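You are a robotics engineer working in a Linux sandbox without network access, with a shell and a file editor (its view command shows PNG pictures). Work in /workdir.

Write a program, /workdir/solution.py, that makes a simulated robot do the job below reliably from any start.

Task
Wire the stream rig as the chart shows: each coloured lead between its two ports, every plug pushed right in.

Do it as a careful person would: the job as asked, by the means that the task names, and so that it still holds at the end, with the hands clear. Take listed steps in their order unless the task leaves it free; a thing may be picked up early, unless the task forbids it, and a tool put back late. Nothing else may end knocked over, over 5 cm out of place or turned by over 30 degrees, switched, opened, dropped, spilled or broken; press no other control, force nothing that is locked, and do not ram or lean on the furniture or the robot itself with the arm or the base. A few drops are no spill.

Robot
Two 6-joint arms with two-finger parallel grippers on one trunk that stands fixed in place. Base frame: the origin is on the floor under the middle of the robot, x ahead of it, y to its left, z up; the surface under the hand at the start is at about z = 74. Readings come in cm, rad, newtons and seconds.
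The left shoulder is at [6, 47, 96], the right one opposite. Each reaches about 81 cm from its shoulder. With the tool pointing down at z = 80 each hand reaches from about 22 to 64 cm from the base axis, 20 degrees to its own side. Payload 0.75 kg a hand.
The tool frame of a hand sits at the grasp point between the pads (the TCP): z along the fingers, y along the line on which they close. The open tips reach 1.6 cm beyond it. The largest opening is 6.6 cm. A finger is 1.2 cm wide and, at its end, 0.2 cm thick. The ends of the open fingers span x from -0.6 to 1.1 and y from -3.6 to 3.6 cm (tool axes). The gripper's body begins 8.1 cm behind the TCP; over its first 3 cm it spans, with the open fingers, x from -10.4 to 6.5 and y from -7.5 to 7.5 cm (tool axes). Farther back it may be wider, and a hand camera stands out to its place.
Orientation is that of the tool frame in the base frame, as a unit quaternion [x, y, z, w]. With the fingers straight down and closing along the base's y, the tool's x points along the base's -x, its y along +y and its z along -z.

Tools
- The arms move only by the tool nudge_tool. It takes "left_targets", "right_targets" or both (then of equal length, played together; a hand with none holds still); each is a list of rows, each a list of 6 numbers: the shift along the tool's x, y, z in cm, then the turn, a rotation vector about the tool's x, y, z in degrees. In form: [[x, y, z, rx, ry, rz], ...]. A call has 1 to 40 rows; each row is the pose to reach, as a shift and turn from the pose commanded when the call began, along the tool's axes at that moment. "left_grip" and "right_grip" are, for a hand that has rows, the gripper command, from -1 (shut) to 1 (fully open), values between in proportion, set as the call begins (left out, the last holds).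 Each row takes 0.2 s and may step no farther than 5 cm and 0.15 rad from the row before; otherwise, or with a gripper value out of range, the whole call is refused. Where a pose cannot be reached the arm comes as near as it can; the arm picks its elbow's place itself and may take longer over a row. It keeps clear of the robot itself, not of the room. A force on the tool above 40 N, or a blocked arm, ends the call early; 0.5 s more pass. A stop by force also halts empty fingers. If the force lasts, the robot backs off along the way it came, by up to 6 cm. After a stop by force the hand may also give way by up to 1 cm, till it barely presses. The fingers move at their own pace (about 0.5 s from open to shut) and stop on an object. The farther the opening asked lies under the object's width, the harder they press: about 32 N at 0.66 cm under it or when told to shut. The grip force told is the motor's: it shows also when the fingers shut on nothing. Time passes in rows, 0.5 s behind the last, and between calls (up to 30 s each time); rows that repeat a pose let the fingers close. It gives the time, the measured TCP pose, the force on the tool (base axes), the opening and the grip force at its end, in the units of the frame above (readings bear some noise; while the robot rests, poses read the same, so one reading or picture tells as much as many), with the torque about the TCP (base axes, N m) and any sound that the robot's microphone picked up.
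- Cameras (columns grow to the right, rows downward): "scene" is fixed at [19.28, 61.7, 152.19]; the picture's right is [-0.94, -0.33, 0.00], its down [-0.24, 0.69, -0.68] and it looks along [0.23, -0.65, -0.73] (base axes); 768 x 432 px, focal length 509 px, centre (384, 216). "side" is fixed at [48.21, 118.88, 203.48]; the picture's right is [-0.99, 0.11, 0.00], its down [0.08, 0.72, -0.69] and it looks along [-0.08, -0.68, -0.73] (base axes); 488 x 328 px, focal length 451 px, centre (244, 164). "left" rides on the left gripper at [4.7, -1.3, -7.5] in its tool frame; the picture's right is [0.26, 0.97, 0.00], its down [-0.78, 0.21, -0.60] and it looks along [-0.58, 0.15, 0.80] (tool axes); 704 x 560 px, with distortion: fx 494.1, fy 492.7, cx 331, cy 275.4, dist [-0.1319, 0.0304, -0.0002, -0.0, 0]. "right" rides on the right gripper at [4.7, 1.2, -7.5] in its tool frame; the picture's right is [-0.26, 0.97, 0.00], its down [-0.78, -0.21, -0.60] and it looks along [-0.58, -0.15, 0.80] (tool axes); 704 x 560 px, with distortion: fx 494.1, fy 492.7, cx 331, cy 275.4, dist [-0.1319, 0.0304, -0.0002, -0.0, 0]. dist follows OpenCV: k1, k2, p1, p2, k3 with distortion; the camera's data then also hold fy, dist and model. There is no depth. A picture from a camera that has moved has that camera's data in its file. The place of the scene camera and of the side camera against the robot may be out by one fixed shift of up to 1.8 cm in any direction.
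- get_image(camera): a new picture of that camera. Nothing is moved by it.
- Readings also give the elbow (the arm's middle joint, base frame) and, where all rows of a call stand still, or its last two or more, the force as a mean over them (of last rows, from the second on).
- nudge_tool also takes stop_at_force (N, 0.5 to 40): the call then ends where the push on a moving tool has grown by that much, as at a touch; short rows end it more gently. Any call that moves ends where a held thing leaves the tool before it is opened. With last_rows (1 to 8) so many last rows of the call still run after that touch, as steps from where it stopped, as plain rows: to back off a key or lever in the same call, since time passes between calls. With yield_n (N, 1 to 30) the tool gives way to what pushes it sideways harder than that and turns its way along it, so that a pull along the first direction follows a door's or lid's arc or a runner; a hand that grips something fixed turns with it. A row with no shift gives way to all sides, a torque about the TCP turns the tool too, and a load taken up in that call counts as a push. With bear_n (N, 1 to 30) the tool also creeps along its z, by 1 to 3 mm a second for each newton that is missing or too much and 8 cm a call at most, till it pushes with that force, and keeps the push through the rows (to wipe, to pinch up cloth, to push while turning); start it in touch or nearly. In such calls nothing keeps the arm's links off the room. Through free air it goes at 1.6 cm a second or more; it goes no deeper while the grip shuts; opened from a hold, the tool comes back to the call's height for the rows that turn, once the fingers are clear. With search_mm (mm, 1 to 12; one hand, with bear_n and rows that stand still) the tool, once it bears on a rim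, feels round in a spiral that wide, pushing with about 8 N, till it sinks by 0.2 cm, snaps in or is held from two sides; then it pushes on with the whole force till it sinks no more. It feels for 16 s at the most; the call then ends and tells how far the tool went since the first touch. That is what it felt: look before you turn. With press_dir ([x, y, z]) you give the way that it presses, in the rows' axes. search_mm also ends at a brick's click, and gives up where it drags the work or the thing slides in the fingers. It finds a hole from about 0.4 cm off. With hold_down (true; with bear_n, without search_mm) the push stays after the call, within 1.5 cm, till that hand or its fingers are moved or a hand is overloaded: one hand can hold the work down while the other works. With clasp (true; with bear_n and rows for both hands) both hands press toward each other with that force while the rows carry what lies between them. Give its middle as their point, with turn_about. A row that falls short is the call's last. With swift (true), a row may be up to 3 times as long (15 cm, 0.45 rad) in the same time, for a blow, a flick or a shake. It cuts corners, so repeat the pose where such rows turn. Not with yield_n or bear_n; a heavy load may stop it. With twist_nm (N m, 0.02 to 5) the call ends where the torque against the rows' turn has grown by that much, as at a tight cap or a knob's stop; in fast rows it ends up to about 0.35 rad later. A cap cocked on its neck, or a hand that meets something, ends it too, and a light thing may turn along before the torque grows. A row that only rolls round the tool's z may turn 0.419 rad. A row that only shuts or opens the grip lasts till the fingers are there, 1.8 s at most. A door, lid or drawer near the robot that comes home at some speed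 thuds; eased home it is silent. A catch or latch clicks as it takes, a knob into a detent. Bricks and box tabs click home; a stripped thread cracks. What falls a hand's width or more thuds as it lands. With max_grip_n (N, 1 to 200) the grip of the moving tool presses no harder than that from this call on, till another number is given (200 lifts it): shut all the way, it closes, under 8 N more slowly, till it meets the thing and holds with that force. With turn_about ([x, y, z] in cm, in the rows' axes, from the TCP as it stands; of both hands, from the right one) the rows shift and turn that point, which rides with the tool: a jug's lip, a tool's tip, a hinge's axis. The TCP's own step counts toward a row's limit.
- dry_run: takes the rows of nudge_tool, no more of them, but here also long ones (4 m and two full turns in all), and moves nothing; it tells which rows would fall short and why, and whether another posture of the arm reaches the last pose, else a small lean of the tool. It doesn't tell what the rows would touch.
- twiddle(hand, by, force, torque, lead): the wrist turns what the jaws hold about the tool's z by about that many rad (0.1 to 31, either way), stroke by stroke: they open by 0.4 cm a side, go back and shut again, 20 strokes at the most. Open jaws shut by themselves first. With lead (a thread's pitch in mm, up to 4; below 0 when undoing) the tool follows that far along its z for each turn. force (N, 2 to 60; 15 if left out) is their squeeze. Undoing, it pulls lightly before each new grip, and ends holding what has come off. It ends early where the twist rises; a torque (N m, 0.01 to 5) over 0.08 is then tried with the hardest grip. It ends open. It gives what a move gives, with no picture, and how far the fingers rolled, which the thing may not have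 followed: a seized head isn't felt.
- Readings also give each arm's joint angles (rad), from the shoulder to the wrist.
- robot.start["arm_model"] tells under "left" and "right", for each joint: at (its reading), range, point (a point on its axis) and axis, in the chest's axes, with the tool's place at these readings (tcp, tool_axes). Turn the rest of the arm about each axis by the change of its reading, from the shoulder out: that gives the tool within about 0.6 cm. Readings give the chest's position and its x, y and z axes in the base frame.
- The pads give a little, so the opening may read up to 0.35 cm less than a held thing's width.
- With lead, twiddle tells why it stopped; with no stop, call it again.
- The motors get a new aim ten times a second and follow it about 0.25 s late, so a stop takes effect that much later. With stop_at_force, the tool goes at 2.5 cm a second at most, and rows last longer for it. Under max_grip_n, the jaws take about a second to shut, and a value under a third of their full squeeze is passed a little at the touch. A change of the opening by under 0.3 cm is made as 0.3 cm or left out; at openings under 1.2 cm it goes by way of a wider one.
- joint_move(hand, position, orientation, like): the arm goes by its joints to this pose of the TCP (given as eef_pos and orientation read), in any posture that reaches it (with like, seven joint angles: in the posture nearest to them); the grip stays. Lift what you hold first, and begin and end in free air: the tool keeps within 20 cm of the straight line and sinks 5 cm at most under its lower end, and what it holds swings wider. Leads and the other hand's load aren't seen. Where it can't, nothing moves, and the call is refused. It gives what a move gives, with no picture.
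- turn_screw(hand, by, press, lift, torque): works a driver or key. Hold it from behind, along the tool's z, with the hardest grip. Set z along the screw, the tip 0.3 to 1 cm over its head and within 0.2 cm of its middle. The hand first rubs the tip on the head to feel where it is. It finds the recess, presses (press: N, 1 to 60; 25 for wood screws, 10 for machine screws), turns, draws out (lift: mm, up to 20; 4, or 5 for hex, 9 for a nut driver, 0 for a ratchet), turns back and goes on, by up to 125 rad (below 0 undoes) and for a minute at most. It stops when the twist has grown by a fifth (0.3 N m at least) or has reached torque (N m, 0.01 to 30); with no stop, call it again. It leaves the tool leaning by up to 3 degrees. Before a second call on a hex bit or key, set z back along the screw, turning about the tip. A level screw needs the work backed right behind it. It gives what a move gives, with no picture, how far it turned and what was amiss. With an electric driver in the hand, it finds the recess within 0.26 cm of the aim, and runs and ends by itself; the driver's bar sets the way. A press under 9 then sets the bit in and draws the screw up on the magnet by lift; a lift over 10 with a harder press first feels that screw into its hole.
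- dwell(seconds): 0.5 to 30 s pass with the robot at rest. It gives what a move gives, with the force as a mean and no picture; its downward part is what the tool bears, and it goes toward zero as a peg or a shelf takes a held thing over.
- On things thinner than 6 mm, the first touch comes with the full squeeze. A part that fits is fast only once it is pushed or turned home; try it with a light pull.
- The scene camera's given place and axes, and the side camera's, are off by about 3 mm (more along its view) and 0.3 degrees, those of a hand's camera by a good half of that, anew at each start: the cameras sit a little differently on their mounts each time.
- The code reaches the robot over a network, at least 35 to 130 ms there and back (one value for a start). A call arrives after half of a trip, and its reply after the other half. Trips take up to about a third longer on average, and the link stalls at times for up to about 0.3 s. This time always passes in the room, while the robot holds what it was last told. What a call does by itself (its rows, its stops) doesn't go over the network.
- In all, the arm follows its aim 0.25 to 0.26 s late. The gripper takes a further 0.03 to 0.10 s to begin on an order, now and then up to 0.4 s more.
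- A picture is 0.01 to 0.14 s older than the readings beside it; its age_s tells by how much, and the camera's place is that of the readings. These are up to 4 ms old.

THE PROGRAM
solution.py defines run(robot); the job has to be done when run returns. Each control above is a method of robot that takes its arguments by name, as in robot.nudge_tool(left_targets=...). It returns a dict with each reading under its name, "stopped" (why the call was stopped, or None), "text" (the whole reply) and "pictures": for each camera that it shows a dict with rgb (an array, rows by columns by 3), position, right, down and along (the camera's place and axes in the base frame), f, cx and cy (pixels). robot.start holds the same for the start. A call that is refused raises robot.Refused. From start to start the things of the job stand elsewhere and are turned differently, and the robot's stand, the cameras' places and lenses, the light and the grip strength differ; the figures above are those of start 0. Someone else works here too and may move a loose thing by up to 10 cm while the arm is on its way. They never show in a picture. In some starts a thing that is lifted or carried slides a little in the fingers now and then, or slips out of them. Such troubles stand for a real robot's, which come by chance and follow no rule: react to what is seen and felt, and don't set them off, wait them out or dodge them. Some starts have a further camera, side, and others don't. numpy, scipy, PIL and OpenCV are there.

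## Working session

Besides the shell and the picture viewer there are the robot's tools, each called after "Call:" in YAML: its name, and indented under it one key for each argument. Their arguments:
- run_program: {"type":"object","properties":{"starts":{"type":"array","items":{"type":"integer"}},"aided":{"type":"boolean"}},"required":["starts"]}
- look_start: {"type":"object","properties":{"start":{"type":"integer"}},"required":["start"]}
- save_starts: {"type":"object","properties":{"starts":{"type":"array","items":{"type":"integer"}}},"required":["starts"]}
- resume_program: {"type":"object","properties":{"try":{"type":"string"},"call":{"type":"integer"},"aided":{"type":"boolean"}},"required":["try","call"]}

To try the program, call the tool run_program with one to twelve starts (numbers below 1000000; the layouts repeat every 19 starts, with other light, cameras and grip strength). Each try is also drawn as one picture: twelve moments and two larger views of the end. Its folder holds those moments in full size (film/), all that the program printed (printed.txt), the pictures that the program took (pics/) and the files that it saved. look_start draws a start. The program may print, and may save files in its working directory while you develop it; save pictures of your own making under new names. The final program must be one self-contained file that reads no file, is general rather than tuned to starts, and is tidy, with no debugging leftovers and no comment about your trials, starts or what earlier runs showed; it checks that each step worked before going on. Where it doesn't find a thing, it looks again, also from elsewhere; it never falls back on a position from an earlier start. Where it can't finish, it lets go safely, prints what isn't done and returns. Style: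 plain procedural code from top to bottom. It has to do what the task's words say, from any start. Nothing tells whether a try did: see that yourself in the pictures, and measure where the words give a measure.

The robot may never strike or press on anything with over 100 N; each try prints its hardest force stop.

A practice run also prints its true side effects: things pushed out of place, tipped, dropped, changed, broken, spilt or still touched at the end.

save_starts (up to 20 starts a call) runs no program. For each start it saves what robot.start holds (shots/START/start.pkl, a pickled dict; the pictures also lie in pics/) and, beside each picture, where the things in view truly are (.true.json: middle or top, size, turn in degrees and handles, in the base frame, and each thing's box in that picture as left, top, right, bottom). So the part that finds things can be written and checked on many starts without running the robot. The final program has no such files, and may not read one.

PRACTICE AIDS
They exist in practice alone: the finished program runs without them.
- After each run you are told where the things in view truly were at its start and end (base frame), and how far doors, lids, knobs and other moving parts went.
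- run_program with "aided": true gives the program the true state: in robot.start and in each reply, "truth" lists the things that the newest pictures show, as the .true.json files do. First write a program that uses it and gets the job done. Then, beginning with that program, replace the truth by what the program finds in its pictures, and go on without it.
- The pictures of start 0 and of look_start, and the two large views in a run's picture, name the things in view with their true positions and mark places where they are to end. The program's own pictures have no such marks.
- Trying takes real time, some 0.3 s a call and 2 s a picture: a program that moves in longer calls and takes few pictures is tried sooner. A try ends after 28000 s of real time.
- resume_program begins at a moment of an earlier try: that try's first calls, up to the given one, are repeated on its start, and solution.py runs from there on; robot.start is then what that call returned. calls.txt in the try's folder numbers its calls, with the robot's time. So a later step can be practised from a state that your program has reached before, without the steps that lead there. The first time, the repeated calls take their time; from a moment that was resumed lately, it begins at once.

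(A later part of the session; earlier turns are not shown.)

```bash
cd /workdir && cat src/4_table.py
```

```text
CELL, TABLE_EDGE, TABLE_END, HALF_SHOWN = 0.2, -27.5, 44.0, 0.54
TABLE = np.dstack([*np.meshgrid(np.arange(-38, 0, CELL), np.arange(-50, 50, CELL), indexing="ij"), np.full((190, 500), 0.45)])


def seat(port, out=0.0):
    return frame(position=[-out, PORTS[port]["y"], PORT_Z])


def overhang(point):
    """How far a point lies beyond the table's near edge or its ends."""
    return max(TABLE_EDGE - point[0], abs(point[1]) - TABLE_END)


def cell_of(points):
    cells = np.int32(np.round((np.asarray(points)[..., :2] - TABLE[0, 0, :2]) / CELL))
    return tuple(np.moveaxis(np.clip(cells, 0, np.array(TABLE.shape[:2]) - 1), -1, 0))


def map_table(views):
    """For each colour, how much of each cell of the table it covers in the nearest view; and which cells were in sight."""
    covers, nearest = dict.fromkeys(HUES, 0), np.inf
    for view in views:
        pixels, distance = project(view["camera"], TABLE), np.linalg.norm(TABLE - view["camera"][:3, 3], axis=2)
        better = (sample(view["free"], pixels) > 0.99) & (TABLE[..., 0] > TABLE_EDGE) & (distance < nearest)
        covers = {colour: np.where(better, sample(view[colour], pixels), covers[colour]) for colour in HUES}
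        nearest = np.where(better, distance, nearest)
    return covers, np.isfinite(nearest)


def heading(pose):
    return np.arctan2(pose[1, 0], pose[0, 0])


def course(line, k, reach=3):
    return np.arctan2(*(line[k + reach] - line[k - reach])[::-1])


def wrapped(angle):
    return (angle + np.pi) % (2 * np.pi) - np.pi


def trace(toll, start, course, end=None):
    """The smooth line of about a lead's length from the start to the end, if that is known, that costs least toll; in steps of 0.5 cm."""
    bends = np.array([0, -0.07, 0.07, -0.2, 0.2, -0.42, 0.42])
    lines, courses, costs, best = start[None, None], np.array([course]), np.zeros(1), (np.inf, None)
    for count in range(1, 72):
        parents, courses = np.repeat(np.arange(len(costs)), len(bends)), (courses[:, None] + bends).ravel()
        points = lines[parents, -1] + 0.5 * np.c_[np.cos(courses), np.sin(courses)]
        costs = (costs[:, None] + 2 * bends ** 2).ravel() + toll[cell_of(points)]
        rest = 0 * points if end is None else end - points
        left, veer = np.linalg.norm(rest, axis=1), abs(wrapped(np.arctan2(*rest.T[::-1]) - courses))
        order = np.argsort(costs + np.maximum(0, left + veer * np.minimum(left / 4, 2) - (33 - count / 2)))
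        keys = np.int64(np.c_[points / 0.25, courses / 0.2] + 500) @ [1, 1000, 1000000]
        keep = order[np.sort(np.unique(keys[order], return_index=True)[1])[:700]]
        lines, courses, costs = np.concatenate([lines[parents[keep]], points[keep, None]], 1), courses[keep], costs[keep]
        totals = costs + 4 * left[keep] + 0.5 * max(0, 54 - count)
        if totals.min() < best[0] and count >= (58 if end is None else 40):
            best = (totals.min(), lines[totals.argmin()])
    return best[1]


def rooted(views, plug):
    """Adds the place on the table's map at which the plug's cable starts."""
    eye, end = views[int(middle(plug)[1] < 0)]["camera"][:3, 3], tail(plug)
    return plug | {"root": (eye + (end - eye) * (eye[2] - 0.45) / (eye[2] - end[2]))[:2]}


def cable_from(covers, seen, plug, end=None):
    """The line of the cable that starts at this plug, in steps of one cell."""
    toll = np.where(seen, 0.6 * (1 - covers[plug["colour"]]) + 1.4 * (1 - np.max(list(covers.values()), 0)), 0.4)
    cable = trace(toll, plug["root"], heading(plug["pose"]) + np.pi, end)
    return np.transpose([np.interp(np.arange(0, len(cable) - 1, CELL / 0.5), np.arange(len(cable)), column) for column in cable.T])


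def lost_mate(covers, seen, plug):
    """A stand-in for the plug that was not found at the other end of this one's cable."""
    cable = cable_from(covers, seen, plug)
    yaw = course(cable, len(cable) - 4)
    pose = frame(turn([0, 0, yaw]), [*cable[-1], 0.6]) @ frame(position=[PLUGS[plug["kind"]]["long"] + BOOT, 0, 0])
    return plug | {"pose": pose, "root": cable[-1], "lost": True}


def follow_lead(covers, seen, plugs):
    """A lead's line from tip to tip, in steps of one cell, and how surely it is uppermost at each point."""
    own, size = covers[plugs[0]["colour"]], PLUGS[plugs[0]["kind"]]
    cable = cable_from(covers, seen, plugs[1])[::-1] if "lost" in plugs[0] else cable_from(covers, seen, plugs[0], plugs[1]["root"])
    stations = np.arange(size["tip"], -size["long"] - BOOT, -CELL)
    first, second = (np.array([along(plug, station) - tail(plug) for station in stations])[:, :2] + plug["root"] for plug in plugs)
    line = np.vstack([first, cable, second[::-1]])
    bare = np.r_[stations > -0.4, np.zeros(len(cable), bool), stations[::-1] > -0.4]
    across = line + np.gradient(line, axis=0)[:, ::-1] * [1, -1] * np.array([-0.7, 0, 0.7])[:, None, None]
    shown = np.where(seen[cell_of(line)] & ~bare, sample(own, (across - TABLE[0, 0, :2])[..., ::-1] / CELL).max(0), HALF_SHOWN)
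    shown = cv2.erode(np.float32(shown), np.ones((3, 1), np.uint8)).ravel()
    return line, np.full(len(line), HALF_SHOWN) if plugs[0]["colour"] == "black" else shown


def meetings(a, b):
    """The numbers of the steps, along each of two lines, at which they cross."""
    a_step, b_step, between = np.diff(a, axis=0)[:, None], np.diff(b, axis=0)[None], b[None, :-1] - a[:-1, None]
    area, on_a, on_b = (u[..., 0] * v[..., 1] - u[..., 1] * v[..., 0] + 1e-12 for u, v in ((a_step, b_step), (between, b_step), (between, a_step)))
    return np.argwhere((abs(on_a / area - 0.5) < 0.5) & (abs(on_b / area - 0.5) < 0.5))


def crossings(first, second):
    """For each place where two leads cross: its number along the first, and how much better the first shows there than the second."""
    (a, a_shown), (b, b_shown) = first, second
    return [(i, a_shown[i:i + 2].min() - b_shown[j:j + 2].min()) for i, j in meetings(a, b)]


def finger_zone(plug, reach):
    """Points beside the middle of a plug's body where the fingertips go, by side, distance from the body and place along it."""
    size = PLUGS[plug["kind"]]
    side, out, ahead = np.meshgrid([1, -1], size["wide"] / 2 + reach, np.linspace(-0.9, 0.5, 5) - size["long"] / 2, indexing="ij")
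    level = frame(turn([0, 0, heading(plug["pose"])]), [*plug["pose"][:2, 3], 0.45])
    return apply(level, np.stack([ahead, side * out, 0 * out], -1))


def describe_table(covers, seen, plugs):
    """How the leads lie: the colour maps, each lead's line, which lead lies under which and where, and which crowds each plug."""
    leads = [follow_lead(covers, seen, plugs[k:k + 2]) for k in range(0, len(plugs), 2)]
    under, crowded, passes = np.zeros((len(leads),) * 2, bool), np.zeros((len(plugs), len(leads))), [[] for _ in leads]
    for a, b in zip(*np.nonzero(1 - np.eye(len(leads)))):
        found = crossings(leads[a], leads[b])
        passes[a] += [(k, margin, b) for k, margin in found]
        under[a, b] = sum(margin for _, margin in found) < 0 or any(margin < -0.15 for _, margin in found)
    for k, plug in enumerate(plugs):
        zone = np.vstack([finger_zone(plug, np.array([0.1, 0.4, 0.7])).reshape(-1, 3), middle(plug)])
        gaps = [np.linalg.norm(line[:, None] - zone[:, :2], axis=2).min(1) - 0.5 * (abs(np.arange(len(line)) - len(line) / 2) > 80) for line, _ in leads]
        crowded[k] = [np.clip(1.5 - 2 * gap.min(), 0, 1) * (lead != k // 2) for lead, gap in enumerate(gaps)]
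    lines = {plug["colour"]: line for plug, (line, _) in zip(plugs[::2], leads)}
    return SimpleNamespace(plugs=plugs, covers=covers, lines=lines, under=under, passes=passes, crowded=crowded)
```

```bash
cd /workdir && cat src/3_plug.py
```

```text
HUES = {"red": 3, "orange": 25, "yellow": 48, "green": 133, "blue": 220, "purple": 271, "black": None}
PLUGS = {"LAN": dict(long=2.58, wide=1.51, tall=1.41, edge=0.2, tip=1.15),
         "USB": dict(long=2.97, wide=1.68, tall=1.12, edge=0.17, tip=0.92),
         "VIDEO": dict(long=2.97, wide=2.08, tall=1.2, edge=0.19, tip=0.92),
         "JACK": dict(long=3.18, wide=1.5, tall=1.5, edge=0.1, tip=3.0)}
BOOT = 0.9


def ring(x, radius):
    return [(x, radius * np.cos(a), radius * np.sin(a)) for a in np.arange(32) * np.pi / 16]


def plug_parts(kind):
    """Point clouds of the body, the boot and the cable's start; the origin is the body's front and x runs along the tip."""
    size = PLUGS[kind]
    edge, back = size["edge"], -size["long"]
    ends = (-edge, back + edge)
    if kind == "JACK":
        core = np.vstack([ring(x, size["wide"] / 2 - edge) for x in ends])
    else:
        core = np.array([(x, y * (size["wide"] / 2 - edge), z * (size["tall"] / 2 - edge)) for x in ends for y in (-1, 1) for z in (-1, 1)])
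    ball = np.vstack([ring(np.sin(a), np.cos(a)) for a in np.linspace(-np.pi / 2, np.pi / 2, 9) * 0.999])
    end = back - BOOT
    return (core[(core @ ball.T).argmax(0)] + edge * ball, np.vstack([ring(back, 0.41), ring(end, 0.28)]),
            np.vstack([ring(end + 0.1, 0.28), ring(end - 0.6, 0.4)]))


PARTS = {kind: plug_parts(kind) for kind in PLUGS}


def colour_map(hsv, colour):
    """How much of each pixel a thing of this colour covers, from 0 to 1."""
    hue, saturation, value = hsv
    if colour == "black":
        amount = np.log(0.68 / np.clip(value, 0.27, 0.68)) * (saturation < 0.4)
        solid, floor = (value < 0.56) & (saturation < 0.3), 0.55
    else:
        off = abs((hue - HUES[colour] + 180) % 360 - 180) / (11 if HUES[colour] < 60 else 22)
        amount = saturation * value * np.clip(2.5 - 1.5 * off, 0, 1)
        solid, floor = (off < 1) & (saturation > 0.4) & (value > 0.2), 0.15
    near = np.ones((7, 7), np.uint8)
    return amount / np.maximum(cv2.dilate(amount, near), floor) * cv2.dilate(np.uint8(solid), near)


def tint(view, blank=None):
    """Adds a map for each lead's colour to the view, taken against a blank surface (the table, if no mask is given)."""
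    if blank is None:
        x, y, _ = np.moveaxis(plane_points(view["camera"], 2, 0.0), 2, 0)
        blank = (x < -0.5) & (x > -20) & (abs(y) < 43)
    blank = blank & view["free"] & (np.ptp(view["rgb"], axis=2) < 0.3 * view["grey"])
    white = np.median(view["rgb"][blank], 0) if blank.sum() > 2000 else np.full(3, 115.0)
    hsv = cv2.split(cv2.cvtColor(np.float32(cv2.GaussianBlur(np.maximum(view["rgb"], 0), (0, 0), 0.8) / white), cv2.COLOR_RGB2HSV))
    covers = {colour: colour_map(hsv, colour) for colour in HUES}
    return view | covers | {"leads": np.max(list(covers.values()), 0), "dark": np.uint8((hsv[2] < 0.34) & (hsv[1] < 0.2))}


def silhouette(view, plug, scale=1.0):
    mask = np.zeros(SIZE[::-1], np.uint8)
    corners = apply(plug["pose"], np.vstack(PARTS[plug["kind"]][:2]) * [1, scale, scale])
    if ((corners - view["camera"][:3, 3]) @ view["camera"][:3, 2]).min() > 1:
        cv2.fillPoly(mask, [cv2.convexHull(np.int32(project(view["camera"], corners)))], 1)
    return mask > 0


def obstacles(view, plug, colours):
    """Where leads of these colours surely are; the rig, the plug itself and the shadow round it are left out."""
    own = silhouette(view, plug)
    deep = cv2.dilate(cv2.erode(view["dark"], np.ones((3, 3), np.uint8)), np.ones((9, 9), np.uint8)) & (own | ~silhouette(view, plug, 1.6))
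    covers = {colour: view[colour] for colour in HUES} | {"black": view["black"] * deep}
    covers[plug["colour"]] = covers[plug["colour"]] * ~silhouette(view, plug, 1.15)
    found = np.any([covers[colour] > 0.5 for colour in colours], 0) & (plane_points(view["camera"], 2, 0)[..., 0] < -0.7)
    return cv2.morphologyEx(np.uint8(found), cv2.MORPH_OPEN, np.ones((5, 5), np.uint8))


def sample(picture, pixels, outside=0):
    pixels = np.float32(pixels).reshape(-1, pixels.shape[-2], 2)
    return cv2.remap(np.float32(picture), pixels, None, cv2.INTER_LINEAR, borderValue=outside)


def outline(parts, eye):
    """Points along the outline of body and boot, as an eye at this pose in the plug's frame sees it, with their normals."""
    hulls = []
    for cloud in parts:
        pixels = np.float32(project(eye, cloud))
        order = cv2.convexHull(pixels, returnPoints=False)[:, 0]
        hulls.append((cloud[np.r_[order, order[0]]], pixels[np.r_[order, order[0]]]))
    points, normals = [], []
    for (cloud, pixels), count in zip(hulls, (90, 36)):
        way = np.r_[0, np.cumsum(np.linalg.norm(np.diff(pixels, axis=0), axis=1))]
        stations = (np.arange(count) + 0.5) / count * way[-1]
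        along = np.diff(pixels, axis=0)[np.searchsorted(way, stations) - 1]
        normal = along[:, ::-1] * [1, -1] / np.linalg.norm(along, axis=1)[:, None]
        spots = np.transpose([np.interp(stations, way, column) for column in cloud.T])
        probes = project(eye, spots) + 2.5 * normal
        clear = [all(cv2.pointPolygonTest(other, tuple(probe), True) < -1 for _, other in hulls) for probe in probes]
        points.append(spots[clear])
        normals.append(normal[clear])
    return np.vstack(points), np.vstack(normals)


def find_edges(view, cover, pixels, normals, reach):
    """How far out along each normal the colour ends, how sharply, and whether the fingers leave that place in sight."""
    steps = np.arange(-reach - 3, reach + 4)
    lines = pixels[:, None] + normals[:, None] * steps[:, None]
    profile, free = sample(cover, lines), sample(view["clear"], lines) > 0.99
    windows = np.lib.stride_tricks.sliding_window_view
    drops = windows(profile, 7, 1) @ np.array([1, 1, 1, 0, -1, -1, -1]) / 3 * windows(free, 7, 1).all(2)
    best = (drops * (1 - 0.3 * abs(steps[3:-3]) / reach))[:, 1:-1].argmax(1) + 1
    a, b, c = (drops[np.arange(len(best)), best + k] for k in (-1, 0, 1))
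    fine = np.clip((a - c) / np.minimum(2 * (a - 2 * b + c), -1e-6), -0.5, 0.5)
    return best - reach + fine, b, free[:, reach:reach + 7].all(1)


def fit_plug(view, colour, kind, guess, spread, reaches=(14, 8, 5, 4)):
    """Lays the plug's outline on the coloured patch; gives the pose, the share of the outline that matched and the doubt."""
    stiffness, pose, cover = np.linalg.inv(spread), guess, view[colour]
    for reach in reaches:
        points, normals = outline(PARTS[kind], inverse(pose) @ view["camera"])
        pixels = project(view["camera"], apply(pose, points))
        offsets, sharpness, seen = find_edges(view, cover, pixels, normals, reach)
        edges = pixels + normals * offsets[:, None]
        for tolerance in (reach, reach / 2, reach / 3):
            spots = apply(pose, points)
            now = project(view["camera"], spots)
            misses = ((edges - now) * normals).sum(1)
            outward = ((project(view["camera"], spots + 1e-4 * np.eye(3)[:, None]) - now) * normals).sum(2).T / 1e-4
            slopes = np.c_[outward, np.cross(spots - pose[:3, 3], outward)]
            weights = seen * (sharpness > 0.35) / (1 + (misses / tolerance) ** 2) ** 2 / 2.0 ** 2
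            pull = slopes.T @ (weights * misses) - stiffness @ step_between(guess, pose)
            pose = shifted(pose, np.linalg.solve(slopes.T @ (slopes * weights[:, None]) + stiffness, pull))
    matched = seen & (sharpness > 0.35) & (abs(misses) < 1.8)
    rim = pixels - 1.5 * normals
    seen &= matched | (sample(view["leads"], rim)[0] < sample(cover, rim)[0] + 0.5)
    return {"colour": colour, "kind": kind, "pose": pose, "match": matched.sum() / max(seen.sum(), 1), "seen": seen.mean()}


def lying(kind, x, y, yaw, on_edge=False):
    """The pose of a plug that lies on the table with its middle at this place."""
    size = PLUGS[kind]
    centre = frame(turn([0, 0, yaw]) @ turn([on_edge * np.pi / 2, 0, 0]), [x, y, size["wide" if on_edge else "tall"] / 2])
    return centre @ frame(position=[size["long"] / 2, 0, 0])


def along(plug, distance):
    return apply(plug["pose"], [distance, 0, 0])


def middle(plug):
    return along(plug, -PLUGS[plug["kind"]]["long"] / 2)


def tail(plug):
    return along(plug, -PLUGS[plug["kind"]]["long"] - BOOT)


def fit_lying(view, colour, kind, x, y, yaw, on_edge=False):
    """Fits a plug that lies about this middle; its worth also counts a cable behind it and none before it."""
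    half, axes = PLUGS[kind]["long"] / 2, np.kron(np.eye(2), turn([0, 0, yaw]))
    guess = lying(kind, x, y, yaw, on_edge)
    near = np.linalg.norm(guess[:3, 3] - view["camera"][:3, 3]) < 30
    fit = fit_plug(view, colour, kind, guess, axes @ np.diag([1.0, 1.0, 0.1, 0.05, 0.05, 0.3]) ** 2 @ axes.T, (14, 8, 5, 4) if near else (7, 4, 4))
    spots = [along(fit, distance) for distance in np.r_[1.2, 1.4, 1.6, -2 * half - np.array([0.6, 1.0, 1.4]), -half + np.array([-1, 0, 1])]]
    before, behind, body = (sample(view[colour], project(view["camera"], spots)) * (np.array(spots)[:, 0] < -1)).reshape(3, 3).mean(1)
    return fit | {"worth": fit["match"] * min(1, fit["seen"] / 0.7) + 0.2 * (behind - before + body - 2) - 0.08 * on_edge}


def find_plugs(view, colour, kind):
    """The patches of this colour in the view that may be plugs lying on the table."""
    size = PLUGS[kind]
    x, y = np.meshgrid(np.arange(-32, 3, 0.2), np.arange(-50, 50, 0.2), indexing="ij")
    pixels = project(view["camera"], np.dstack([x, y, np.full(x.shape, size["tall"] / 2)]))
    top = sample(np.clip(2 * view[colour] - 0.2, 0, 1) * view["clear"], pixels) * (x < 0) * (x > -29) * (abs(y) < 46)
    rows, columns = np.nonzero(cv2.blur(top, (7, 7)) > 0.5)
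    if not len(rows):
        return []
    area = np.s_[max(0, rows.min() - 25):rows.max() + 25, max(0, columns.min() - 25):columns.max() + 25]
    x, y, top = x[area], y[area], top[area]
    u, v = np.meshgrid(*[np.arange(-20, 21) * 0.2] * 2, indexing="ij")
    yaws, scores = np.arange(24) * np.pi / 12, []
    for yaw in yaws:
        ahead, across = u * np.cos(yaw) + v * np.sin(yaw), abs(v * np.cos(yaw) - u * np.sin(yaw))
        beyond = np.maximum(abs(ahead) - size["long"] / 2, across - size["wide"] / 2)
        rear = (ahead < 0) & (ahead > -size["long"] / 2 - 1.8)
        body, boot, around = beyond < 0, rear & (across < 0.3) & (beyond > 0), (beyond > 0.3) & (beyond < 1) & ~(rear & (across < 0.6))
        kernel = 0.8 * body / body.sum() + 0.2 * boot / boot.sum() - around / around.sum()
        scores.append(cv2.filter2D(top, -1, np.float32(kernel), borderType=cv2.BORDER_CONSTANT))
    best, found = np.max(scores, 0), []
    for _ in range(5):
        spot = np.unravel_index(best.argmax(), best.shape)
        if best[spot] < 0.5:
            break
        yaw, fits = yaws[np.argmax([score[spot] for score in scores])], []
        for flip, on_edge in ((0, False), (np.pi, False), (0, True), (np.pi, True))[:2 if kind == "JACK" else 4]:
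            if all(fit["worth"] < 0.88 for fit in fits):
                fits.append(fit_lying(view, colour, kind, x[spot], y[spot], yaw + flip, on_edge))
        found.append(max(fits, key=lambda fit: fit["worth"]))
        best[np.hypot(x - x[spot], y - y[spot]) < 1.9] = 0
    return found


def best_plugs(fits, count):
    kept = []
    for fit in sorted(fits, key=lambda fit: -fit["worth"]):
        if fit["worth"] > 0.5 and all(np.linalg.norm((middle(fit) - middle(other))[:2]) > 1.3 for other in kept):
            kept.append(fit)
    return kept[:count]
```

```bash
cd /workdir && cat src/5_plan.py
```

```text
APEX_X, LAID_X, LAID_SPAN, DRAG_SPAN, HAND_SPAN = -26.0, -10.0, 7.0, 16.5, 45.0
PLACES = np.arange(-33, 33.1, 1.5)
BEAM = 500


def shoulder(job, hand):
    return apply(inverse(rig_pose(job)), job.arms[hand]["points"][1])


def nearest_pinch(job):
    """The least x at which a cable that runs across the table is easily pinched."""
    return max(TABLE_EDGE, TRUNK_X + 7 - rig_pose(job)[0, 3])


def stretching(stretch):
    return np.where(stretch < 59, np.maximum(0, stretch - 55) ** 2 / 12, 12)


def reach_costs(job, x, y, yaw=0.0):
    """A rough cost for holding a plug at these places, for each hand and lean (the last axis)."""
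    return np.stack([awkward + stretching(np.hypot(x - back * np.cos(yaw) - shoulder(job, hand)[0], y - back * np.sin(yaw) - shoulder(job, hand)[1]))
                     for hand in HANDS for back, awkward in ((5.5, 0), (9.5, 0.05), (14, 0.3))], -1)


def lift_costs(job, y):
    """A rough cost for holding a whole lead up over these places, for each hand (the last axis)."""
    shoulders = np.array([shoulder(job, hand) for hand in HANDS])
    return stretching(np.sqrt((APEX_X + 12 - shoulders[:, 0]) ** 2 + (abs(y[:, None] - shoulders[:, 1]) - 14) ** 2 + (36 - shoulders[:, 2]) ** 2))


def hemmed(state, rig, x, y):
    """How badly the seated plugs and the cables that hang from them hem in a plug that lies at this place, for each state."""
    near, sag = np.clip((x + 8) / 3, 0, 1)[:, None], np.clip((x + 4) / 6, -1.3, 0)[:, None] ** 2
    cables = rig.homes - rig.ends * sag * (rig.homes - rig.homes[rig.mates]) ** 2 / 120 * state["seated"][:, rig.mates]
    return ((1.5 + 4.5 * near) * np.clip(1 - abs(y[:, None] - cables) / (2.8 + 2.7 * near), 0, 1) * state["seated"]).sum(1)


def overlap(first, second):
    return np.maximum(0, np.minimum(first[..., 1], second[..., 1]) - np.maximum(first[..., 0], second[..., 0]))


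def unfinished(state):
    return ~(state["seated"][:, ::2] & state["seated"][:, 1::2])


def pulling(span, outward):
    """The cost of seating a lead's first plug, by how far it then is from its mate and how far it moves away from it."""
    return 0.14 * np.maximum(0, span - DRAG_SPAN) + 0.3 * (span > DRAG_SPAN) + 0.8 * np.clip(-outward - 1, 0, 10)


def sprung(x, span):
    """The angle to which its cable turns a plug that lies at this x, this far to the side of its seated mate."""
    return np.clip(0.037 * span - 0.066 * x - 0.29, 0, 1.2)


def outlook(state, rig):
    """A rough cost of what lies ahead: leads that are out of place, that cover others or that lie where others are to go."""
    y, extent, waiting = state["y"], state["extent"], ~(state["seated"][:, ::2] | state["seated"][:, 1::2])
    pulls = pulling((rig.homes - y[:, rig.mates]) * rig.ends, (rig.homes - y) * rig.ends)
    pairs = waiting[..., None] & waiting[:, None] & ~np.eye(waiting.shape[1], dtype=bool)
    in_way = np.minimum(overlap(extent[:, :, None], rig.beds) / 3, 1) * pairs
    astray = np.minimum(np.minimum(pulls[:, ::2], pulls[:, 1::2]), 1.2) + 2 * (abs(y - rig.homes)[:, ::2] > HAND_SPAN)
    return ((astray + 0.5 * state["under"].any(2)) * waiting + 0.4 * np.minimum(in_way, in_way.swapaxes(1, 2)).sum(2) + 0.3 * in_way.max(2)).sum(1)


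def branch(states, allowed):
    """A copy of a state for each move that is allowed in it, and the moves."""
    parent, *move = np.nonzero(allowed)
    return {key: values[parent] for key, values in states.items()}, np.arange(len(parent)), *move


def lay(state, rig, lead, extent, move):
    """Notes a move after which this lead lies uppermost, across this stretch of the table; gives how far it overlaps each unfinished lead."""
    rows = np.arange(len(lead))
    covered = overlap(extent[:, None], state["extent"])
    covered[rows, lead] = 0
    state["extent"][rows, lead], state["moved"][rows, lead] = extent, True
    state["under"][rows, lead], state["under"][rows, :, lead] = False, covered > 1.8
    state["moves"][rows, (state["moves"][..., 0] < 0).argmax(1)] = move
    return covered * unfinished(state)


def seatings(job, rig, states):
    """All states that seating one more plug leads to."""
    state, rows, plug = branch(states, ~states["seated"])
    x, y, yaw, seated = (state[key] for key in ("x", "y", "yaw", "seated"))
    lead, mate, end, home = plug // 2, plug ^ 1, rig.ends[plug], rig.homes[plug]
    first, span, fresh = ~seated[rows, mate], (home - y[rows, mate]) * end, ~state["moved"][rows, lead]
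    outward, reach = (home - y[rows, plug]) * end, reach_costs(job, x[rows, plug], y[rows, plug], yaw[rows, plug]) + rig.at_port[plug]
    state["cost"] += (np.minimum(reach.min(1), rig.at_port[plug].min(1) + 2) + hemmed(state, rig, x[rows, plug], y[rows, plug])
                      + first * (pulling(span, outward) + (seated[:, ::2] ^ seated[:, 1::2]).sum(1))
                      + fresh * (rig.awkward[plug] + (rig.crowded[plug] * ~state["moved"]).sum(1))
                      + (state["under"][rows, lead] * (0.7 + 3 * unfinished(state))).sum(1))
    slack, skew = np.clip(15 - span, 0, 12), np.clip(-end * yaw[rows, mate], -0.7, 0.7)
    rest = 14.6 - slack * (1 - 0.25 * skew + 0.026 * (x[rows, plug] + outward))
    ahead = np.minimum(3.75 + 0.58 * (x[rows, mate] - rest), -2.5)
    for values, new in ((x, ahead), (y, home - end * rest), (yaw, -end * sprung(ahead, rest))):
        values[rows, mate] = np.where(first, new, values[rows, mate])
    y[rows, plug], seated[rows, plug] = home, True
    before, after = state["extent"][rows, lead], np.sort(np.c_[home, y[rows, mate]], 1) + [-1.5, 1.5]
    swept = overlap(np.c_[np.minimum(before, after)[:, 0], np.maximum(before, after)[:, 1]][:, None], state["extent"]) * unfinished(state)
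    swept[rows, lead] = 0
    covered = lay(state, rig, lead, after, np.c_[plug, np.full(len(plug), np.nan)])
    state["cost"] += (0.6 * np.minimum(covered, 4) + 0.12 * first[:, None] * np.minimum(swept, 8)).sum(1)
    return state | {"total": state["cost"] + outlook(state, rig)}


def carryings(job, rig, states):
    """All states that carrying one whole lead to another place leads to."""
    seated = states["seated"]
    free = ~(seated[:, ::2] | seated[:, 1::2]) & (~(seated[:, ::2] ^ seated[:, 1::2]).any(1) | ~states["moved"].any(1))[:, None]
    state, rows, lead, place = branch(states, free[..., None] & np.isfinite(PLACES))
    plugs, goal, fresh = 2 * lead[:, None] + [0, 1], PLACES[place], ~state["moved"][rows, lead]
    x, y, sides = np.full(len(lead), LAID_X), state["y"][rows[:, None], plugs].mean(1), goal[:, None] + [LAID_SPAN / 2, -LAID_SPAN / 2]
    reach = lift_costs(job, y) + rig.at_place[place]
    state["cost"] += (1 + reach.min(1) + np.where(fresh, rig.tiresome[lead], rig.again) + sum(hemmed(state, rig, x, side) for side in sides.T) / 2
                      + 0.08 * np.maximum(0, abs(goal) - 33) + (state["under"][rows, lead] * (2 + 4 * unfinished(state))).sum(1))
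    for key, new in (("x", LAID_X), ("y", sides), ("yaw", 0)):
        state[key][rows[:, None], plugs] = new
    covered = lay(state, rig, lead, sides[:, ::-1] + [-1.2, 1.2], np.c_[2 * lead, goal])
    state["cost"] += np.minimum(0.3 * covered, 1.2).sum(1)
    return state | {"total": state["cost"] + outlook(state, rig)}


def best_states(groups, count):
    """The cheapest of these states, leaving out those that are nearly alike."""
    states = {key: np.concatenate([group[key] for group in groups]) for key in groups[0]}
    order = np.argsort(states["total"])
    traits = np.c_[(states["y"][:, ::2] / 4).round(), states["seated"], states["moved"]][order]
    keep = order[np.sort(np.unique((traits @ np.sin(np.arange(traits.shape[1]) + 1)).round(6), return_index=True)[1])[:count]]
    return {key: values[keep] for key, values in states.items()}


def plan(job, table):
    """The moves that wire the rig without burying or tangling a lead: (plug, None) seats a plug, (plug, y) carries its lead to y."""
    plugs = table.plugs
    homes = np.float32([PORTS[plug["port"]]["y"] for plug in plugs])
    x, y, _ = np.float32([[middle(plug) for plug in plugs]]).transpose(2, 0, 1)
    yaw = np.float32([[heading(plug["pose"]) for plug in plugs]])
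    mates, lost = np.arange(len(plugs)) ^ 1, np.array(["lost" in plug for plug in plugs])
    awkward = [1.2 * job.misses[plug["port"]] + 0.6 * job.offers[plug["port"]] + 2 * (abs(plug["pose"][2, 2]) < 0.5) for plug in plugs]
    rig = SimpleNamespace(homes=homes, mates=mates, ends=np.resize(np.int8([1, -1]), len(plugs)), beds=homes.reshape(-1, 2)[:, ::-1] + np.float32([-1.5, 1.5]),
                          at_port=reach_costs(job, -1.4, homes), at_place=lift_costs(job, PLACES), crowded=table.crowded,
                          again=0.3 + max(0, nearest_pinch(job) - APEX_X) / 2,
                          awkward=awkward + 4 * (lost | lost[mates]) + 4 * (abs(yaw[0]) > 1.75),
                          tiresome=np.array([0.5 * job.carries[colour] + np.clip(nearest_pinch(job) - line[len(line) // 2, 0], 0, 2) for colour, line in table.lines.items()]))
    states = {"x": x, "y": y, "yaw": yaw, "extent": np.float32([[(line[:, 1].min() - 0.6, line[:, 1].max() + 0.6) for line in table.lines.values()]]),
              "seated": np.array([[plug["port"] in job.gaps for plug in plugs]]), "moved": np.zeros((1, len(plugs) // 2), bool),
              "under": table.under[None], "cost": np.zeros(1), "moves": np.full((1, 5 * len(plugs), 2), -1, np.float32)}
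    while not states["seated"].all():
        wired = [seatings(job, rig, states)]
        for _ in range(4):
            states = best_states([carryings(job, rig, states)], BEAM // 3)
            wired.append(seatings(job, rig, states))
        states = best_states(wired, BEAM)
    job.plan_cost = states["total"][0] if "total" in states else 0
    return [(plugs[int(plug)], None if np.isnan(y) else y) for plug, y in states["moves"][0] if plug >= 0]


def knots(job, table):
    """For each pair of unfinished leads, whether each lies under the other, directly or by way of other such leads."""
    loose = np.array([plug["port"] not in job.gaps for plug in table.plugs]).reshape(-1, 2).any(1)
    below = table.under & np.outer(loose, loose)
    for lead in range(len(loose)):
        below = below | np.outer(below[:, lead], below[lead])
    return below & below.T & ~np.eye(len(loose), dtype=bool)


def unhookings(job, table):
    """Moves that undo a crossing between knotted leads: an end that lies uppermost is swung about the first place where it is held down.
    Gives their costs, the plugs' numbers and the places (x, y, yaw) for the plugs, cheapest first."""
    knotted, lines, moves = knots(job, table), list(table.lines.values()), []
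    for number, plug in enumerate(table.plugs):
        lead, size = number // 2, PLUGS[plug["kind"]]
        line = lines[lead][::-1] if number % 2 else lines[lead]
        passes = sorted((len(line) - 2 - k if number % 2 else k, margin, other) for k, margin, other in table.passes[lead])
        held = next((k for k, margin, _ in passes if margin < 0), 0)
        undone = sum(k < held and knotted[lead, other] for k, _, other in passes)
        if plug["port"] in job.gaps or "lost" in plug or not undone or not 30 < held < len(line) - 25:
            continue
        pivot = max(held - 8, (held + 1 + max(k for k, _, _ in passes if k < held)) // 2)
        others = [line[pivot + 5:] if other == lead else lines[other] for other in range(len(lines))]
        things = np.vstack([np.c_[other, np.full(len(other), 0.25)] for other in others] +
                           [[*along(other, -back)[:2], 0.9] for other in table.plugs if other is not plug for back in (0, 1.3, 2.6)])
        for yaw, more in itertools.product(np.arange(-1.5, 1.51, 0.04), (0, -1.5, 1.5, 3)):
            tip = line[pivot] + (pivot * CELL + more) * np.array([np.cos(yaw), np.sin(yaw)])
            leg = np.linspace(tip, line[pivot], pivot)
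            made = np.array([len(meetings(leg[[0, -1]], other)) for other in others])
            place = np.r_[tip - (size["tip"] + size["long"] / 2) * np.array([np.cos(yaw), np.sin(yaw)]), yaw]
            on_table = tip[0] < -1.2 and place[0] > TABLE_EDGE + 4 and abs(place[1]) < 41
            if made @ knotted[lead] < undone and not made[lead] and on_table and np.linalg.norm(tip - line[0]) < 22:
                gap = (np.linalg.norm(leg[:22, None] - things[:, :2], axis=2) - things[:, 2]).min() - size["wide"] / 2
                bend = abs(wrapped(yaw - course(line, pivot) - np.pi))
                cost = (0.7 * (made.sum() - undone) + 1.5 * max(0, 1.2 - gap) + 0.8 * bend ** 2 + 0.15 * abs(more) + 0.3 * abs(yaw)
                        + table.crowded[number].sum() + 1.2 * job.misses[plug["port"]] + 0.5 * job.unhooked[plug["port"]])
                moves.append((cost, number, tuple(place)))
    return sorted(moves)
```

```bash
cd /workdir && sed -n 1,330p src/6_job.py
```

```text
CHART_SCALE = 0.531
CARRY_Z = 11.0
HOME, SNUG = 0.15, 0.1
PINCH = 2.4
STEPS = 80


def read_chart(views):
    """The colour of the lead at each port, from the row of plug marks on the chart; None if it can't be made out."""
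    z, y = np.meshgrid(np.arange(14, 40, 0.1), np.arange(-40, 40, 0.1), indexing="ij")
    wall = np.dstack([np.full(z.shape, WALL_X), y, z])
    totals, counts = np.zeros((len(HUES), *z.shape)), np.zeros(z.shape)
    for view in views:
        _, across, up = np.moveaxis(plane_points(view["camera"], 0, WALL_X), 2, 0)
        view = tint(view, (abs(across) < 18) & (up > 12) & (up < 26))
        pixels = project(view["camera"], wall)
        seen = sample(view["free"], pixels) > 0.99
        totals += [sample(view[colour], pixels) * seen for colour in HUES]
        counts += seen
    covers = np.array([cv2.blur(total / np.maximum(counts, 1), (5, 15)) for total in totals])
    ink, unseen = covers.max(0), cv2.blur(np.float32(counts == 0), (5, 15))
    marks = np.int32(np.round([10 * CHART_SCALE * port["y"] for port in PORTS]))
    gaps = (marks[1:] + marks[:-1]) // 2
    score = np.mean([np.roll(ink, -k, 1) for k in marks], 0) - np.mean([np.roll(ink + unseen, -k, 1) for k in gaps], 0)
    row, column = np.unravel_index(score[:, 200:-200].argmax(), score[:, 200:-200].shape)
    found = covers[:, row, column + 200 + marks]
    wiring = [list(HUES)[k] for k in found.argmax(0)]
    pairs = [[port["kind"] for port, lead in zip(PORTS, wiring) if lead == colour] for colour in set(wiring)]
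    clear = (found.max(0) - np.sort(found, 0)[-2]).min() > 0.3
    return wiring if clear and all(len(kinds) == 2 and kinds[0] == kinds[1] for kinds in pairs) else None


def first_reachable(job, hand, poses):
    return next((pose for pose in poses if np.isfinite(strain(job, hand, pose, 6.6))), None)


def view_from(job, hand, x, y, z, tilt):
    """A picture from about this place, or from the nearest one that the hand can reach."""
    pose = first_reachable(job, hand, (frame(attitude(np.radians(tilt + more), -0.25 * SIDE[hand]), [x, y + SIDE[hand] * aside, z])
                                       for aside in range(0, 40, 3) for more in (0, 10, -10)))
    if pose is None:
        raise Amiss(f"the {hand} hand can't get to its lookout")
    take_turn(job, hand)
    travel(job, hand, pose, 6.6)
    return look(job, hand)


def find_bearings(job):
    """Finds the rig, learns each arm's errors and reads the chart."""
    for hand in HANDS:
        look(job, hand)
    walls = []
    for attempt in range(3):
        for hand in HANDS:
            side = SIDE[hand]
            for x, y, z, tilt in ((-18, 12, 29, 0), (-15, 5, 14, 35), (-18, 30, 29, 0)):
                view_from(job, hand, x - 2 * attempt, side * (y + 3 * attempt), z, tilt)
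            walls.append(view_from(job, hand, -15 + 2 * attempt, side * (8 + 3 * attempt), 36 - 3 * attempt, 52))
        wiring = read_chart(walls) or read_chart(walls[-2:])
        if wiring and all(sum(sighting[0] == hand for sighting in job.sightings) >= 3 for hand in HANDS):
            job.wiring = wiring
            return
    raise Amiss("the rig or its chart can't be made out")


def ports_of(job, colour):
    return [port for port, lead in enumerate(job.wiring) if lead == colour]


def seated(job, port):
    return {"colour": job.wiring[port], "kind": PORTS[port]["kind"], "pose": seat(port, job.gaps.get(port, 0)), "port": port}


def hold(kind, tilt, lift=0.2):
    """The hand's pose in the plug's frame: the pads on the body's sides, their lowest corner a little above its underside."""
    sine, cosine, size = np.sin(tilt), np.cos(tilt), PLUGS[kind]
    z = lift - size["tall"] / 2 + 1.6 * cosine + max(0.76 * sine, -0.26 * sine)
    depth = (z - 0.25 * sine - 0.1) / cosine
    return frame(attitude(tilt), [0.25 * cosine - depth * sine - size["long"] / 2 - 0.2, 0, z])


def upright(plug):
    """The plug's pose without its roll, and no lower than the table."""
    yaw, pitch, _ = Rotation.from_matrix(plug["pose"][:3, :3]).as_euler("ZYX")
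    position = plug["pose"][:3, 3] + [0, 0, max(0, PLUGS[plug["kind"]]["tall"] / 2 - middle(plug)[2])]
    return frame(Rotation.from_euler("ZY", [yaw, pitch]).as_matrix(), position)


def lookout(grasp):
    return raised(grasp @ frame(position=[1.0, 0, -7.0]), 8.0)


def beneath(job, points):
    """Whether any of these points would meet a plug that is in its port if it went straight up or down."""
    x, y, _ = points[points[:, 2] < PORT_Z + 1].T
    sizes = [(PLUGS[PORTS[port]["kind"]], PORTS[port]["y"]) for port in job.gaps]
    return any(((x > -size["long"] - BOOT - 0.2) & (abs(y - at) < size["wide"] / 2 + 0.15)).any() for size, at in sizes)


def choose_grip(job, plug, target, hands=HANDS):
    """The cheapest hand and tilt with which the plug can be both taken and brought to the target pose."""
    kind, best = plug["kind"], (np.inf, None, None)
    wide = PLUGS[kind]["wide"]
    for hand in hands:
        for tilt in np.radians([15, 10, 20, 25, 30, 35, 40, 45, 0, -10]):
            grasp, end = upright(plug) @ hold(kind, tilt), target @ hold(kind, tilt)
            barred = cramped(job, grasp) or middle(plug)[2] < PORT_Z - 1 and beneath(job, apply(grasp, hand_points(wide + 1.2)))
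            cost = np.inf if barred else 3 * abs(tilt - np.radians(17))
            for pose, opening in ((end, wide), (grasp, wide + 1.4), (lookout(grasp), 6.6), (raised(grasp, CARRY_Z), wide),
                                  (raised(frame(position=[-3, 0, 0]) @ end, CARRY_Z), wide)):
                cost += strain(job, hand, pose, opening) if cost < best[0] else 0
            if cost < best[0]:
                best = (cost, hand, tilt)
    return best


def gap_at(job, view, port, outs):
    """How far the plug stands out of its port in this picture; None if no plug is seen there."""
    near = np.linalg.norm(view["camera"][:3, 3] - seat(port)[:3, 3]) < 30
    spread = np.diag([0.6, 0.06, 0.04, 0.02, 0.02, 0.02]) ** 2
    fits = [fit_plug(view, job.wiring[port], PORTS[port]["kind"], seat(port, out), spread, (14, 8, 5, 4) if near else (5, 4)) for out in outs]
    fit = max(fits, key=lambda fit: fit["match"])
    return -fit["pose"][0, 3] if fit["match"] > 0.55 and fit["seen"] > 0.4 else None


def inspect(job, port):
    """Looks closely at a port and notes how far its plug stands out, or that none is in it; likewise for the ports beside it."""
    plug = seated(job, port)
    _, hand, tilt = choose_grip(job, plug, plug["pose"])
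    if hand is None:
        raise Amiss(f"{PORTS[port]['name']} is out of reach")
    take_turn(job, hand)
    job.checked.discard(port)
    for aside in (0, 3):
        travel(job, hand, frame(position=[0, aside * SIDE[hand], aside]) @ lookout(seat(port) @ hold(plug["kind"], tilt)), 6.6)
        view = tint(look(job, hand))
        for other in [port] + [other for other in job.gaps if 0 < abs(PORTS[other]["y"] - PORTS[port]["y"]) < 5]:
            gap = gap_at(job, view, other, np.arange(0, PLUGS[PORTS[other]["kind"]]["tip"], 0.5))
            if gap is not None and (other == port or gap < HOME):
                job.gaps[other] = gap
                job.checked.add(other)
        if port in job.checked:
            return view
    job.gaps.pop(port, None)
    return view


def without_seated(job, view):
    return view | {"clear": view["clear"] & ~np.any([silhouette(view, seated(job, port), 1.2) for port in job.gaps], 0)}


def note_plugs(job, views):
    """Brings the loose plugs up to date; those not seen stay where they were, with little worth. Gives the colours that lack one."""
    views, lacking = [without_seated(job, view) for view in views], []
    for colour in sorted(set(job.wiring)):
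        ports = [port for port in ports_of(job, colour) if port not in job.gaps]
        fits = [fit for view in views for fit in find_plugs(view, colour, PORTS[ports[0]]["kind"])] if ports else []
        for fit in fits:
            fit["worth"] -= 0.25 * sum(blank == colour and np.linalg.norm(middle(fit) - spot) < 2 for blank, spot in job.blanks)
        known = [plug | {"worth": min(plug["worth"], 0.62)} for plug in job.loose.get(colour, [])]
        job.loose[colour] = best_plugs(fits + known, len(ports))
        lacking += [colour] * (len(job.loose[colour]) < len(ports))
    return lacking


def search(job, colour):
    """Looks for this lead's plugs: in its ports, then over the table from nearer by, and from other places each time."""
    job.searches += 1
    for port in set(ports_of(job, colour)) - set(job.gaps):
        if colour not in note_plugs(job, [inspect(job, port)]):
            return
    near = np.mean([middle(plug)[1] for plug in job.loose[colour]] or [PORTS[port]["y"] for port in ports_of(job, colour)])
    x, aside, z, tilt = ((-22, 4, 24, 0), (-15, 0, 22, 10), (-20, -5, 16, 25))[job.searches % 3]
    for y in sorted(np.array([32, 11, -11, -32]) + aside, key=lambda y: abs(y - near)):
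        view = view_from(job, "left" if y + rig_pose(job)[1, 3] > 0 else "right", x, y, z, tilt)
        if colour not in note_plugs(job, [tint(view)]):
            return


def survey(job):
    """Looks down on the table with both hands: are the seated plugs still in, and how do the leads lie? Leaves out leads not found."""
    for hand in HANDS:
        park(job, hand)
    views = [tint(look(job, hand)) for hand in HANDS]
    for port in set(job.gaps) - job.checked:
        gap = gap_at(job, views[PORTS[port]["y"] < 0], port, [job.gaps[port]])
        if gap is None or gap > 0.45:
            inspect(job, port)
    lacking = note_plugs(job, views)
    if lacking:
        search(job, lacking[job.searches // 3 % len(lacking)])
    covers, seen = map_table(views)
    plugs = []
    for colour, found in job.loose.items():
        home = {port: rooted(views, seated(job, port)) for port in ports_of(job, colour) if port in job.gaps}
        loose = [rooted(views, plug) for plug in found]
        if len(home) + len(loose) == 1:
            loose.append(lost_mate(covers, seen, *home.values(), *loose))
        if home or loose:
            loose.sort(key=lambda plug: middle(plug)[1])
            plugs += [home.get(port) or loose.pop() | {"port": port} for port in ports_of(job, colour)]
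    return describe_table(covers, seen, plugs)


def crowding(table, colour):
    """How much of the table round each cell is taken by the other leads."""
    return cv2.blur(np.float32(np.max([cover for other, cover in table.covers.items() if other != colour], 0)), (17, 17))


def resting_place(job, table, plug, place):
    """A pose for the plug near this place (x, y, yaw) on the table: in reach, and as free of other leads as can be."""
    kind, mates = plug["kind"], [PORTS[port]["y"] for port in ports_of(job, plug["colour"]) if port in job.gaps]
    steps = np.array([(x, y, -share * place[2]) for x in (0, -1.5, 1.5, -3, 3.5, -5) for y in (0, -1, 1, -2, 2, -4.5, 4.5, -7, 7) for share in (0, 0.7)])
    steps = steps[place[0] + steps[:, 0] < -PLUGS[kind]["tip"] - 3.5]
    costs = 3 * crowding(table, plug["colour"])[cell_of(place + steps)] + abs(steps) @ [0.08, 0.12, 0.8]
    costs += sum(np.maximum(0, 1.5 - np.linalg.norm((place + steps)[:, :2] - tried, axis=1) / 2) for tried in job.laid[plug["port"]])
    best = (np.inf, None)
    for k in np.argsort(costs):
        if costs[k] < best[0]:
            x, y, yaw = place + steps[k]
            later = plug | {"pose": lying(kind, x, y, np.copysign(sprung(x, abs(y - mates[0])), y - mates[0]) if mates else yaw)}
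            cost = costs[k] + 0.3 * choose_grip(job, plug, lying(kind, x, y, yaw))[0] + 0.1 * min(choose_grip(job, later, seat(plug["port"]))[0], 20)
            best = min(best, (cost, lying(kind, x, y, yaw)), key=lambda option: option[0])
    return best[1]


def find_again(job, plug, hand, tilt):
    """Goes over the plug; gives it as it is seen from there, and the picture."""
    take_turn(job, hand)
    colour, spot = plug["colour"], middle(plug)
    travel(job, hand, lookout(upright(plug) @ hold(plug["kind"], tilt)), 6.6)
    view = without_seated(job, tint(look(job, hand)))
    fits = find_plugs(view, colour, plug["kind"]) + [fit_lying(view, colour, plug["kind"], *spot[:2], heading(plug["pose"]))]
    for fit in fits:
        fit["worth"] += 0.15 * (np.linalg.norm(middle(fit) - spot) < 0.6 and np.linalg.norm(tail(fit) - tail(plug)) < 0.8 and fit["worth"] < 0.5)
    found = best_plugs([fit for fit in fits if np.linalg.norm(middle(fit) - spot) < 2.5], 1)
    job.loose[colour] = [other for other in job.loose[colour] if np.linalg.norm(middle(other) - spot) > 1] + found
    if not found:
        job.blanks.append((colour, spot))
        raise Amiss(f"the {colour} plug is not where it was seen")
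    return plug | found[0], view


def finger_room(view, plug):
    """How far the left and the right finger may stand off the plug's sides without landing on something else."""
    reaches = np.arange(0.3, 1.7, 0.1)
    zone = finger_zone(plug, reaches)
    taken = sample(obstacles(view, plug, HUES), project(view["camera"], zone)).reshape(zone.shape[:3]).max(2) > 0.5
    return np.clip(np.where(taken.any(1), reaches[taken.argmax(1)], 2) / 2 - 0.1, 0.45, 0.7)


def overlay(view, plug):
    """If other leads lie over the plug: where shut fingers get in under them (else None), and how far to draw it back before lifting it."""
    size, bore = PLUGS[plug["kind"]], HOLES[plug["kind"]][0] / 2
    ahead, across = np.meshgrid(np.arange(-4, 6, 0.1), np.arange(-4, 4.01, 0.1), indexing="ij")
    points = apply(upright(plug), np.dstack([ahead - size["long"] / 2, across, np.full(ahead.shape, size["tall"] / 2 + 0.2)]))
    others = obstacles(view, plug, set(HUES) - {plug["colour"]})
    taken = (sample(others, project(view["camera"], points)) > 0.5) & ((ahead < size["long"] / 2 - 0.5) | (abs(across) > bore + 0.2))
    end, over = size["long"] / 2 + size["tip"], taken & (abs(across) < size["wide"] / 2 + 0.3)
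    distance = np.hypot(1.3 * ahead, across) + 9 * cv2.dilate(np.uint8(taken), np.ones((17, 11), np.uint8))
    entry = np.array([ahead.flat[distance.argmin()], across.flat[distance.argmin()], 0]) if (over & (abs(ahead) < 0.9)).sum() > 10 else None
    over &= (ahead > -0.9) & (ahead < end)
    crossed = min((over & (across > 0.1)).sum(), (over & (across < -0.1)).sum()) > 3
    return entry, end + 0.7 - max(0, ahead[over].min()) if crossed else 0


def take_hold(job, hand, plug, tilt, room, entry=None, lift=0.2):
    """Grips the plug by the sides of its body; with an entry, the fingers come down there shut and part what lies on the plug.
    A finger that lands on a neighbour eases off and sweeps it aside."""
    colour, size = plug["colour"], PLUGS[plug["kind"]]
    grasp = upright(plug) @ frame(position=[0, (room[0] - room[1]) / 2, 0]) @ hold(plug["kind"], tilt, lift)
    if entry is None:
        settle(job, hand, raised(grasp, grasp[2, 3] + 2.0), 0.2, opening=size["wide"] + sum(room))
    else:
        above = raised(grasp, grasp[2, 3] + size["tall"] + 0.15 - lift)
        beside = frame(position=upright(plug)[:3, :3] @ entry) @ above
        go(job, hand, raised(beside, beside[2, 3] + 3.5), opening=0)
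        for pose in (beside, above):
            settle(job, hand, pose, 0.15, 2, 1.2)
        grip(job, hand, size["wide"] + sum(room))
    left = settle(job, hand, grasp, 0.2, 1, 1.2)
    if 0.2 < left < 0.8:
        left = settle(job, hand, grasp, 0.2, 1, 1.2)
    if left > 0.6:
        go(job, hand, tool_pose(job, hand))
        let_go(job, hand, 2.6)
        raise Amiss(f"a finger landed on something beside the {colour} plug")
    if not -0.3 < grip(job, hand, 0) - size["wide"] < 0.1:
        let_go(job, hand)
        raise Amiss(f"the {colour} plug was not gripped properly")
    held = inverse(tool_pose(job, hand)) @ upright(plug)
    job.held = plug | {"hand": hand, "pose": frame(attitude(np.arctan2(held[2, 0], -held[0, 0])).T, held[:3, 3] * [1, 0, 1])}


def let_go(job, hand, wider=1.2):
    grip(job, hand, max(job.reading[f"{hand}_width"], 0.6) + wider)
    job.held = None
    go(job, hand, shifted(tool_pose(job, hand), np.r_[-0.5, 0, 3, 0, 0, 0]), 1.5)


def carrying(job, pose):
    """The hand's pose at which the held plug has this pose."""
    return pose @ inverse(job.held["pose"])


def see_held(job):
    """A picture of the plug in the fingers. Gives its true pose and the correction from true poses to the arm's reckoning."""
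    hand, colour, kind, held = (job.held[key] for key in ("hand", "colour", "kind", "pose"))
    if job.reading[f"{hand}_width"] < PLUGS[kind]["wide"] - 0.5:
        raise Amiss(f"the {colour} plug slipped out")
    view = tint(look(job, hand))
    tool = view["camera"] @ inverse(mount(job, hand))
    axes = np.kron(np.eye(2), (tool @ held)[:3, :3])
    spread = axes @ np.diag([0.5, 0.2, 0.3, 0.015, 0.06, 0.012]) ** 2 @ axes.T
    fits = [fit_plug(view, colour, kind, tool @ held, spread, (20, 10, 5, 4))]
    if fits[0]["match"] < 0.8:
        fits += [fit_plug(view, colour, kind, tool @ held @ frame(turn([0, pitch, 0]), [x, 0, -1.5 * pitch]), spread, (20, 10, 5, 4))
                 for x in (-0.7, 0, 0.7) for pitch in (-0.25, 0, 0.25)]
    best = max(fits, key=lambda fit: fit["match"])
    if best["match"] < 0.55:
        raise Amiss(f"the {colour} plug can't be made out in the fingers")
    job.held["pose"] = inverse(tool) @ best["pose"]
    return best["pose"], tool_pose(job, hand) @ inverse(tool)


def tip_of(job, trim):
    """Where the held plug's tip is, from its port's mouth."""
    pose = inverse(trim) @ tool_pose(job, job.held["hand"]) @ job.held["pose"]
    return apply(pose, [PLUGS[job.held["kind"]]["tip"], 0, 0]) - seat(job.held["port"])[:3, 3]
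```

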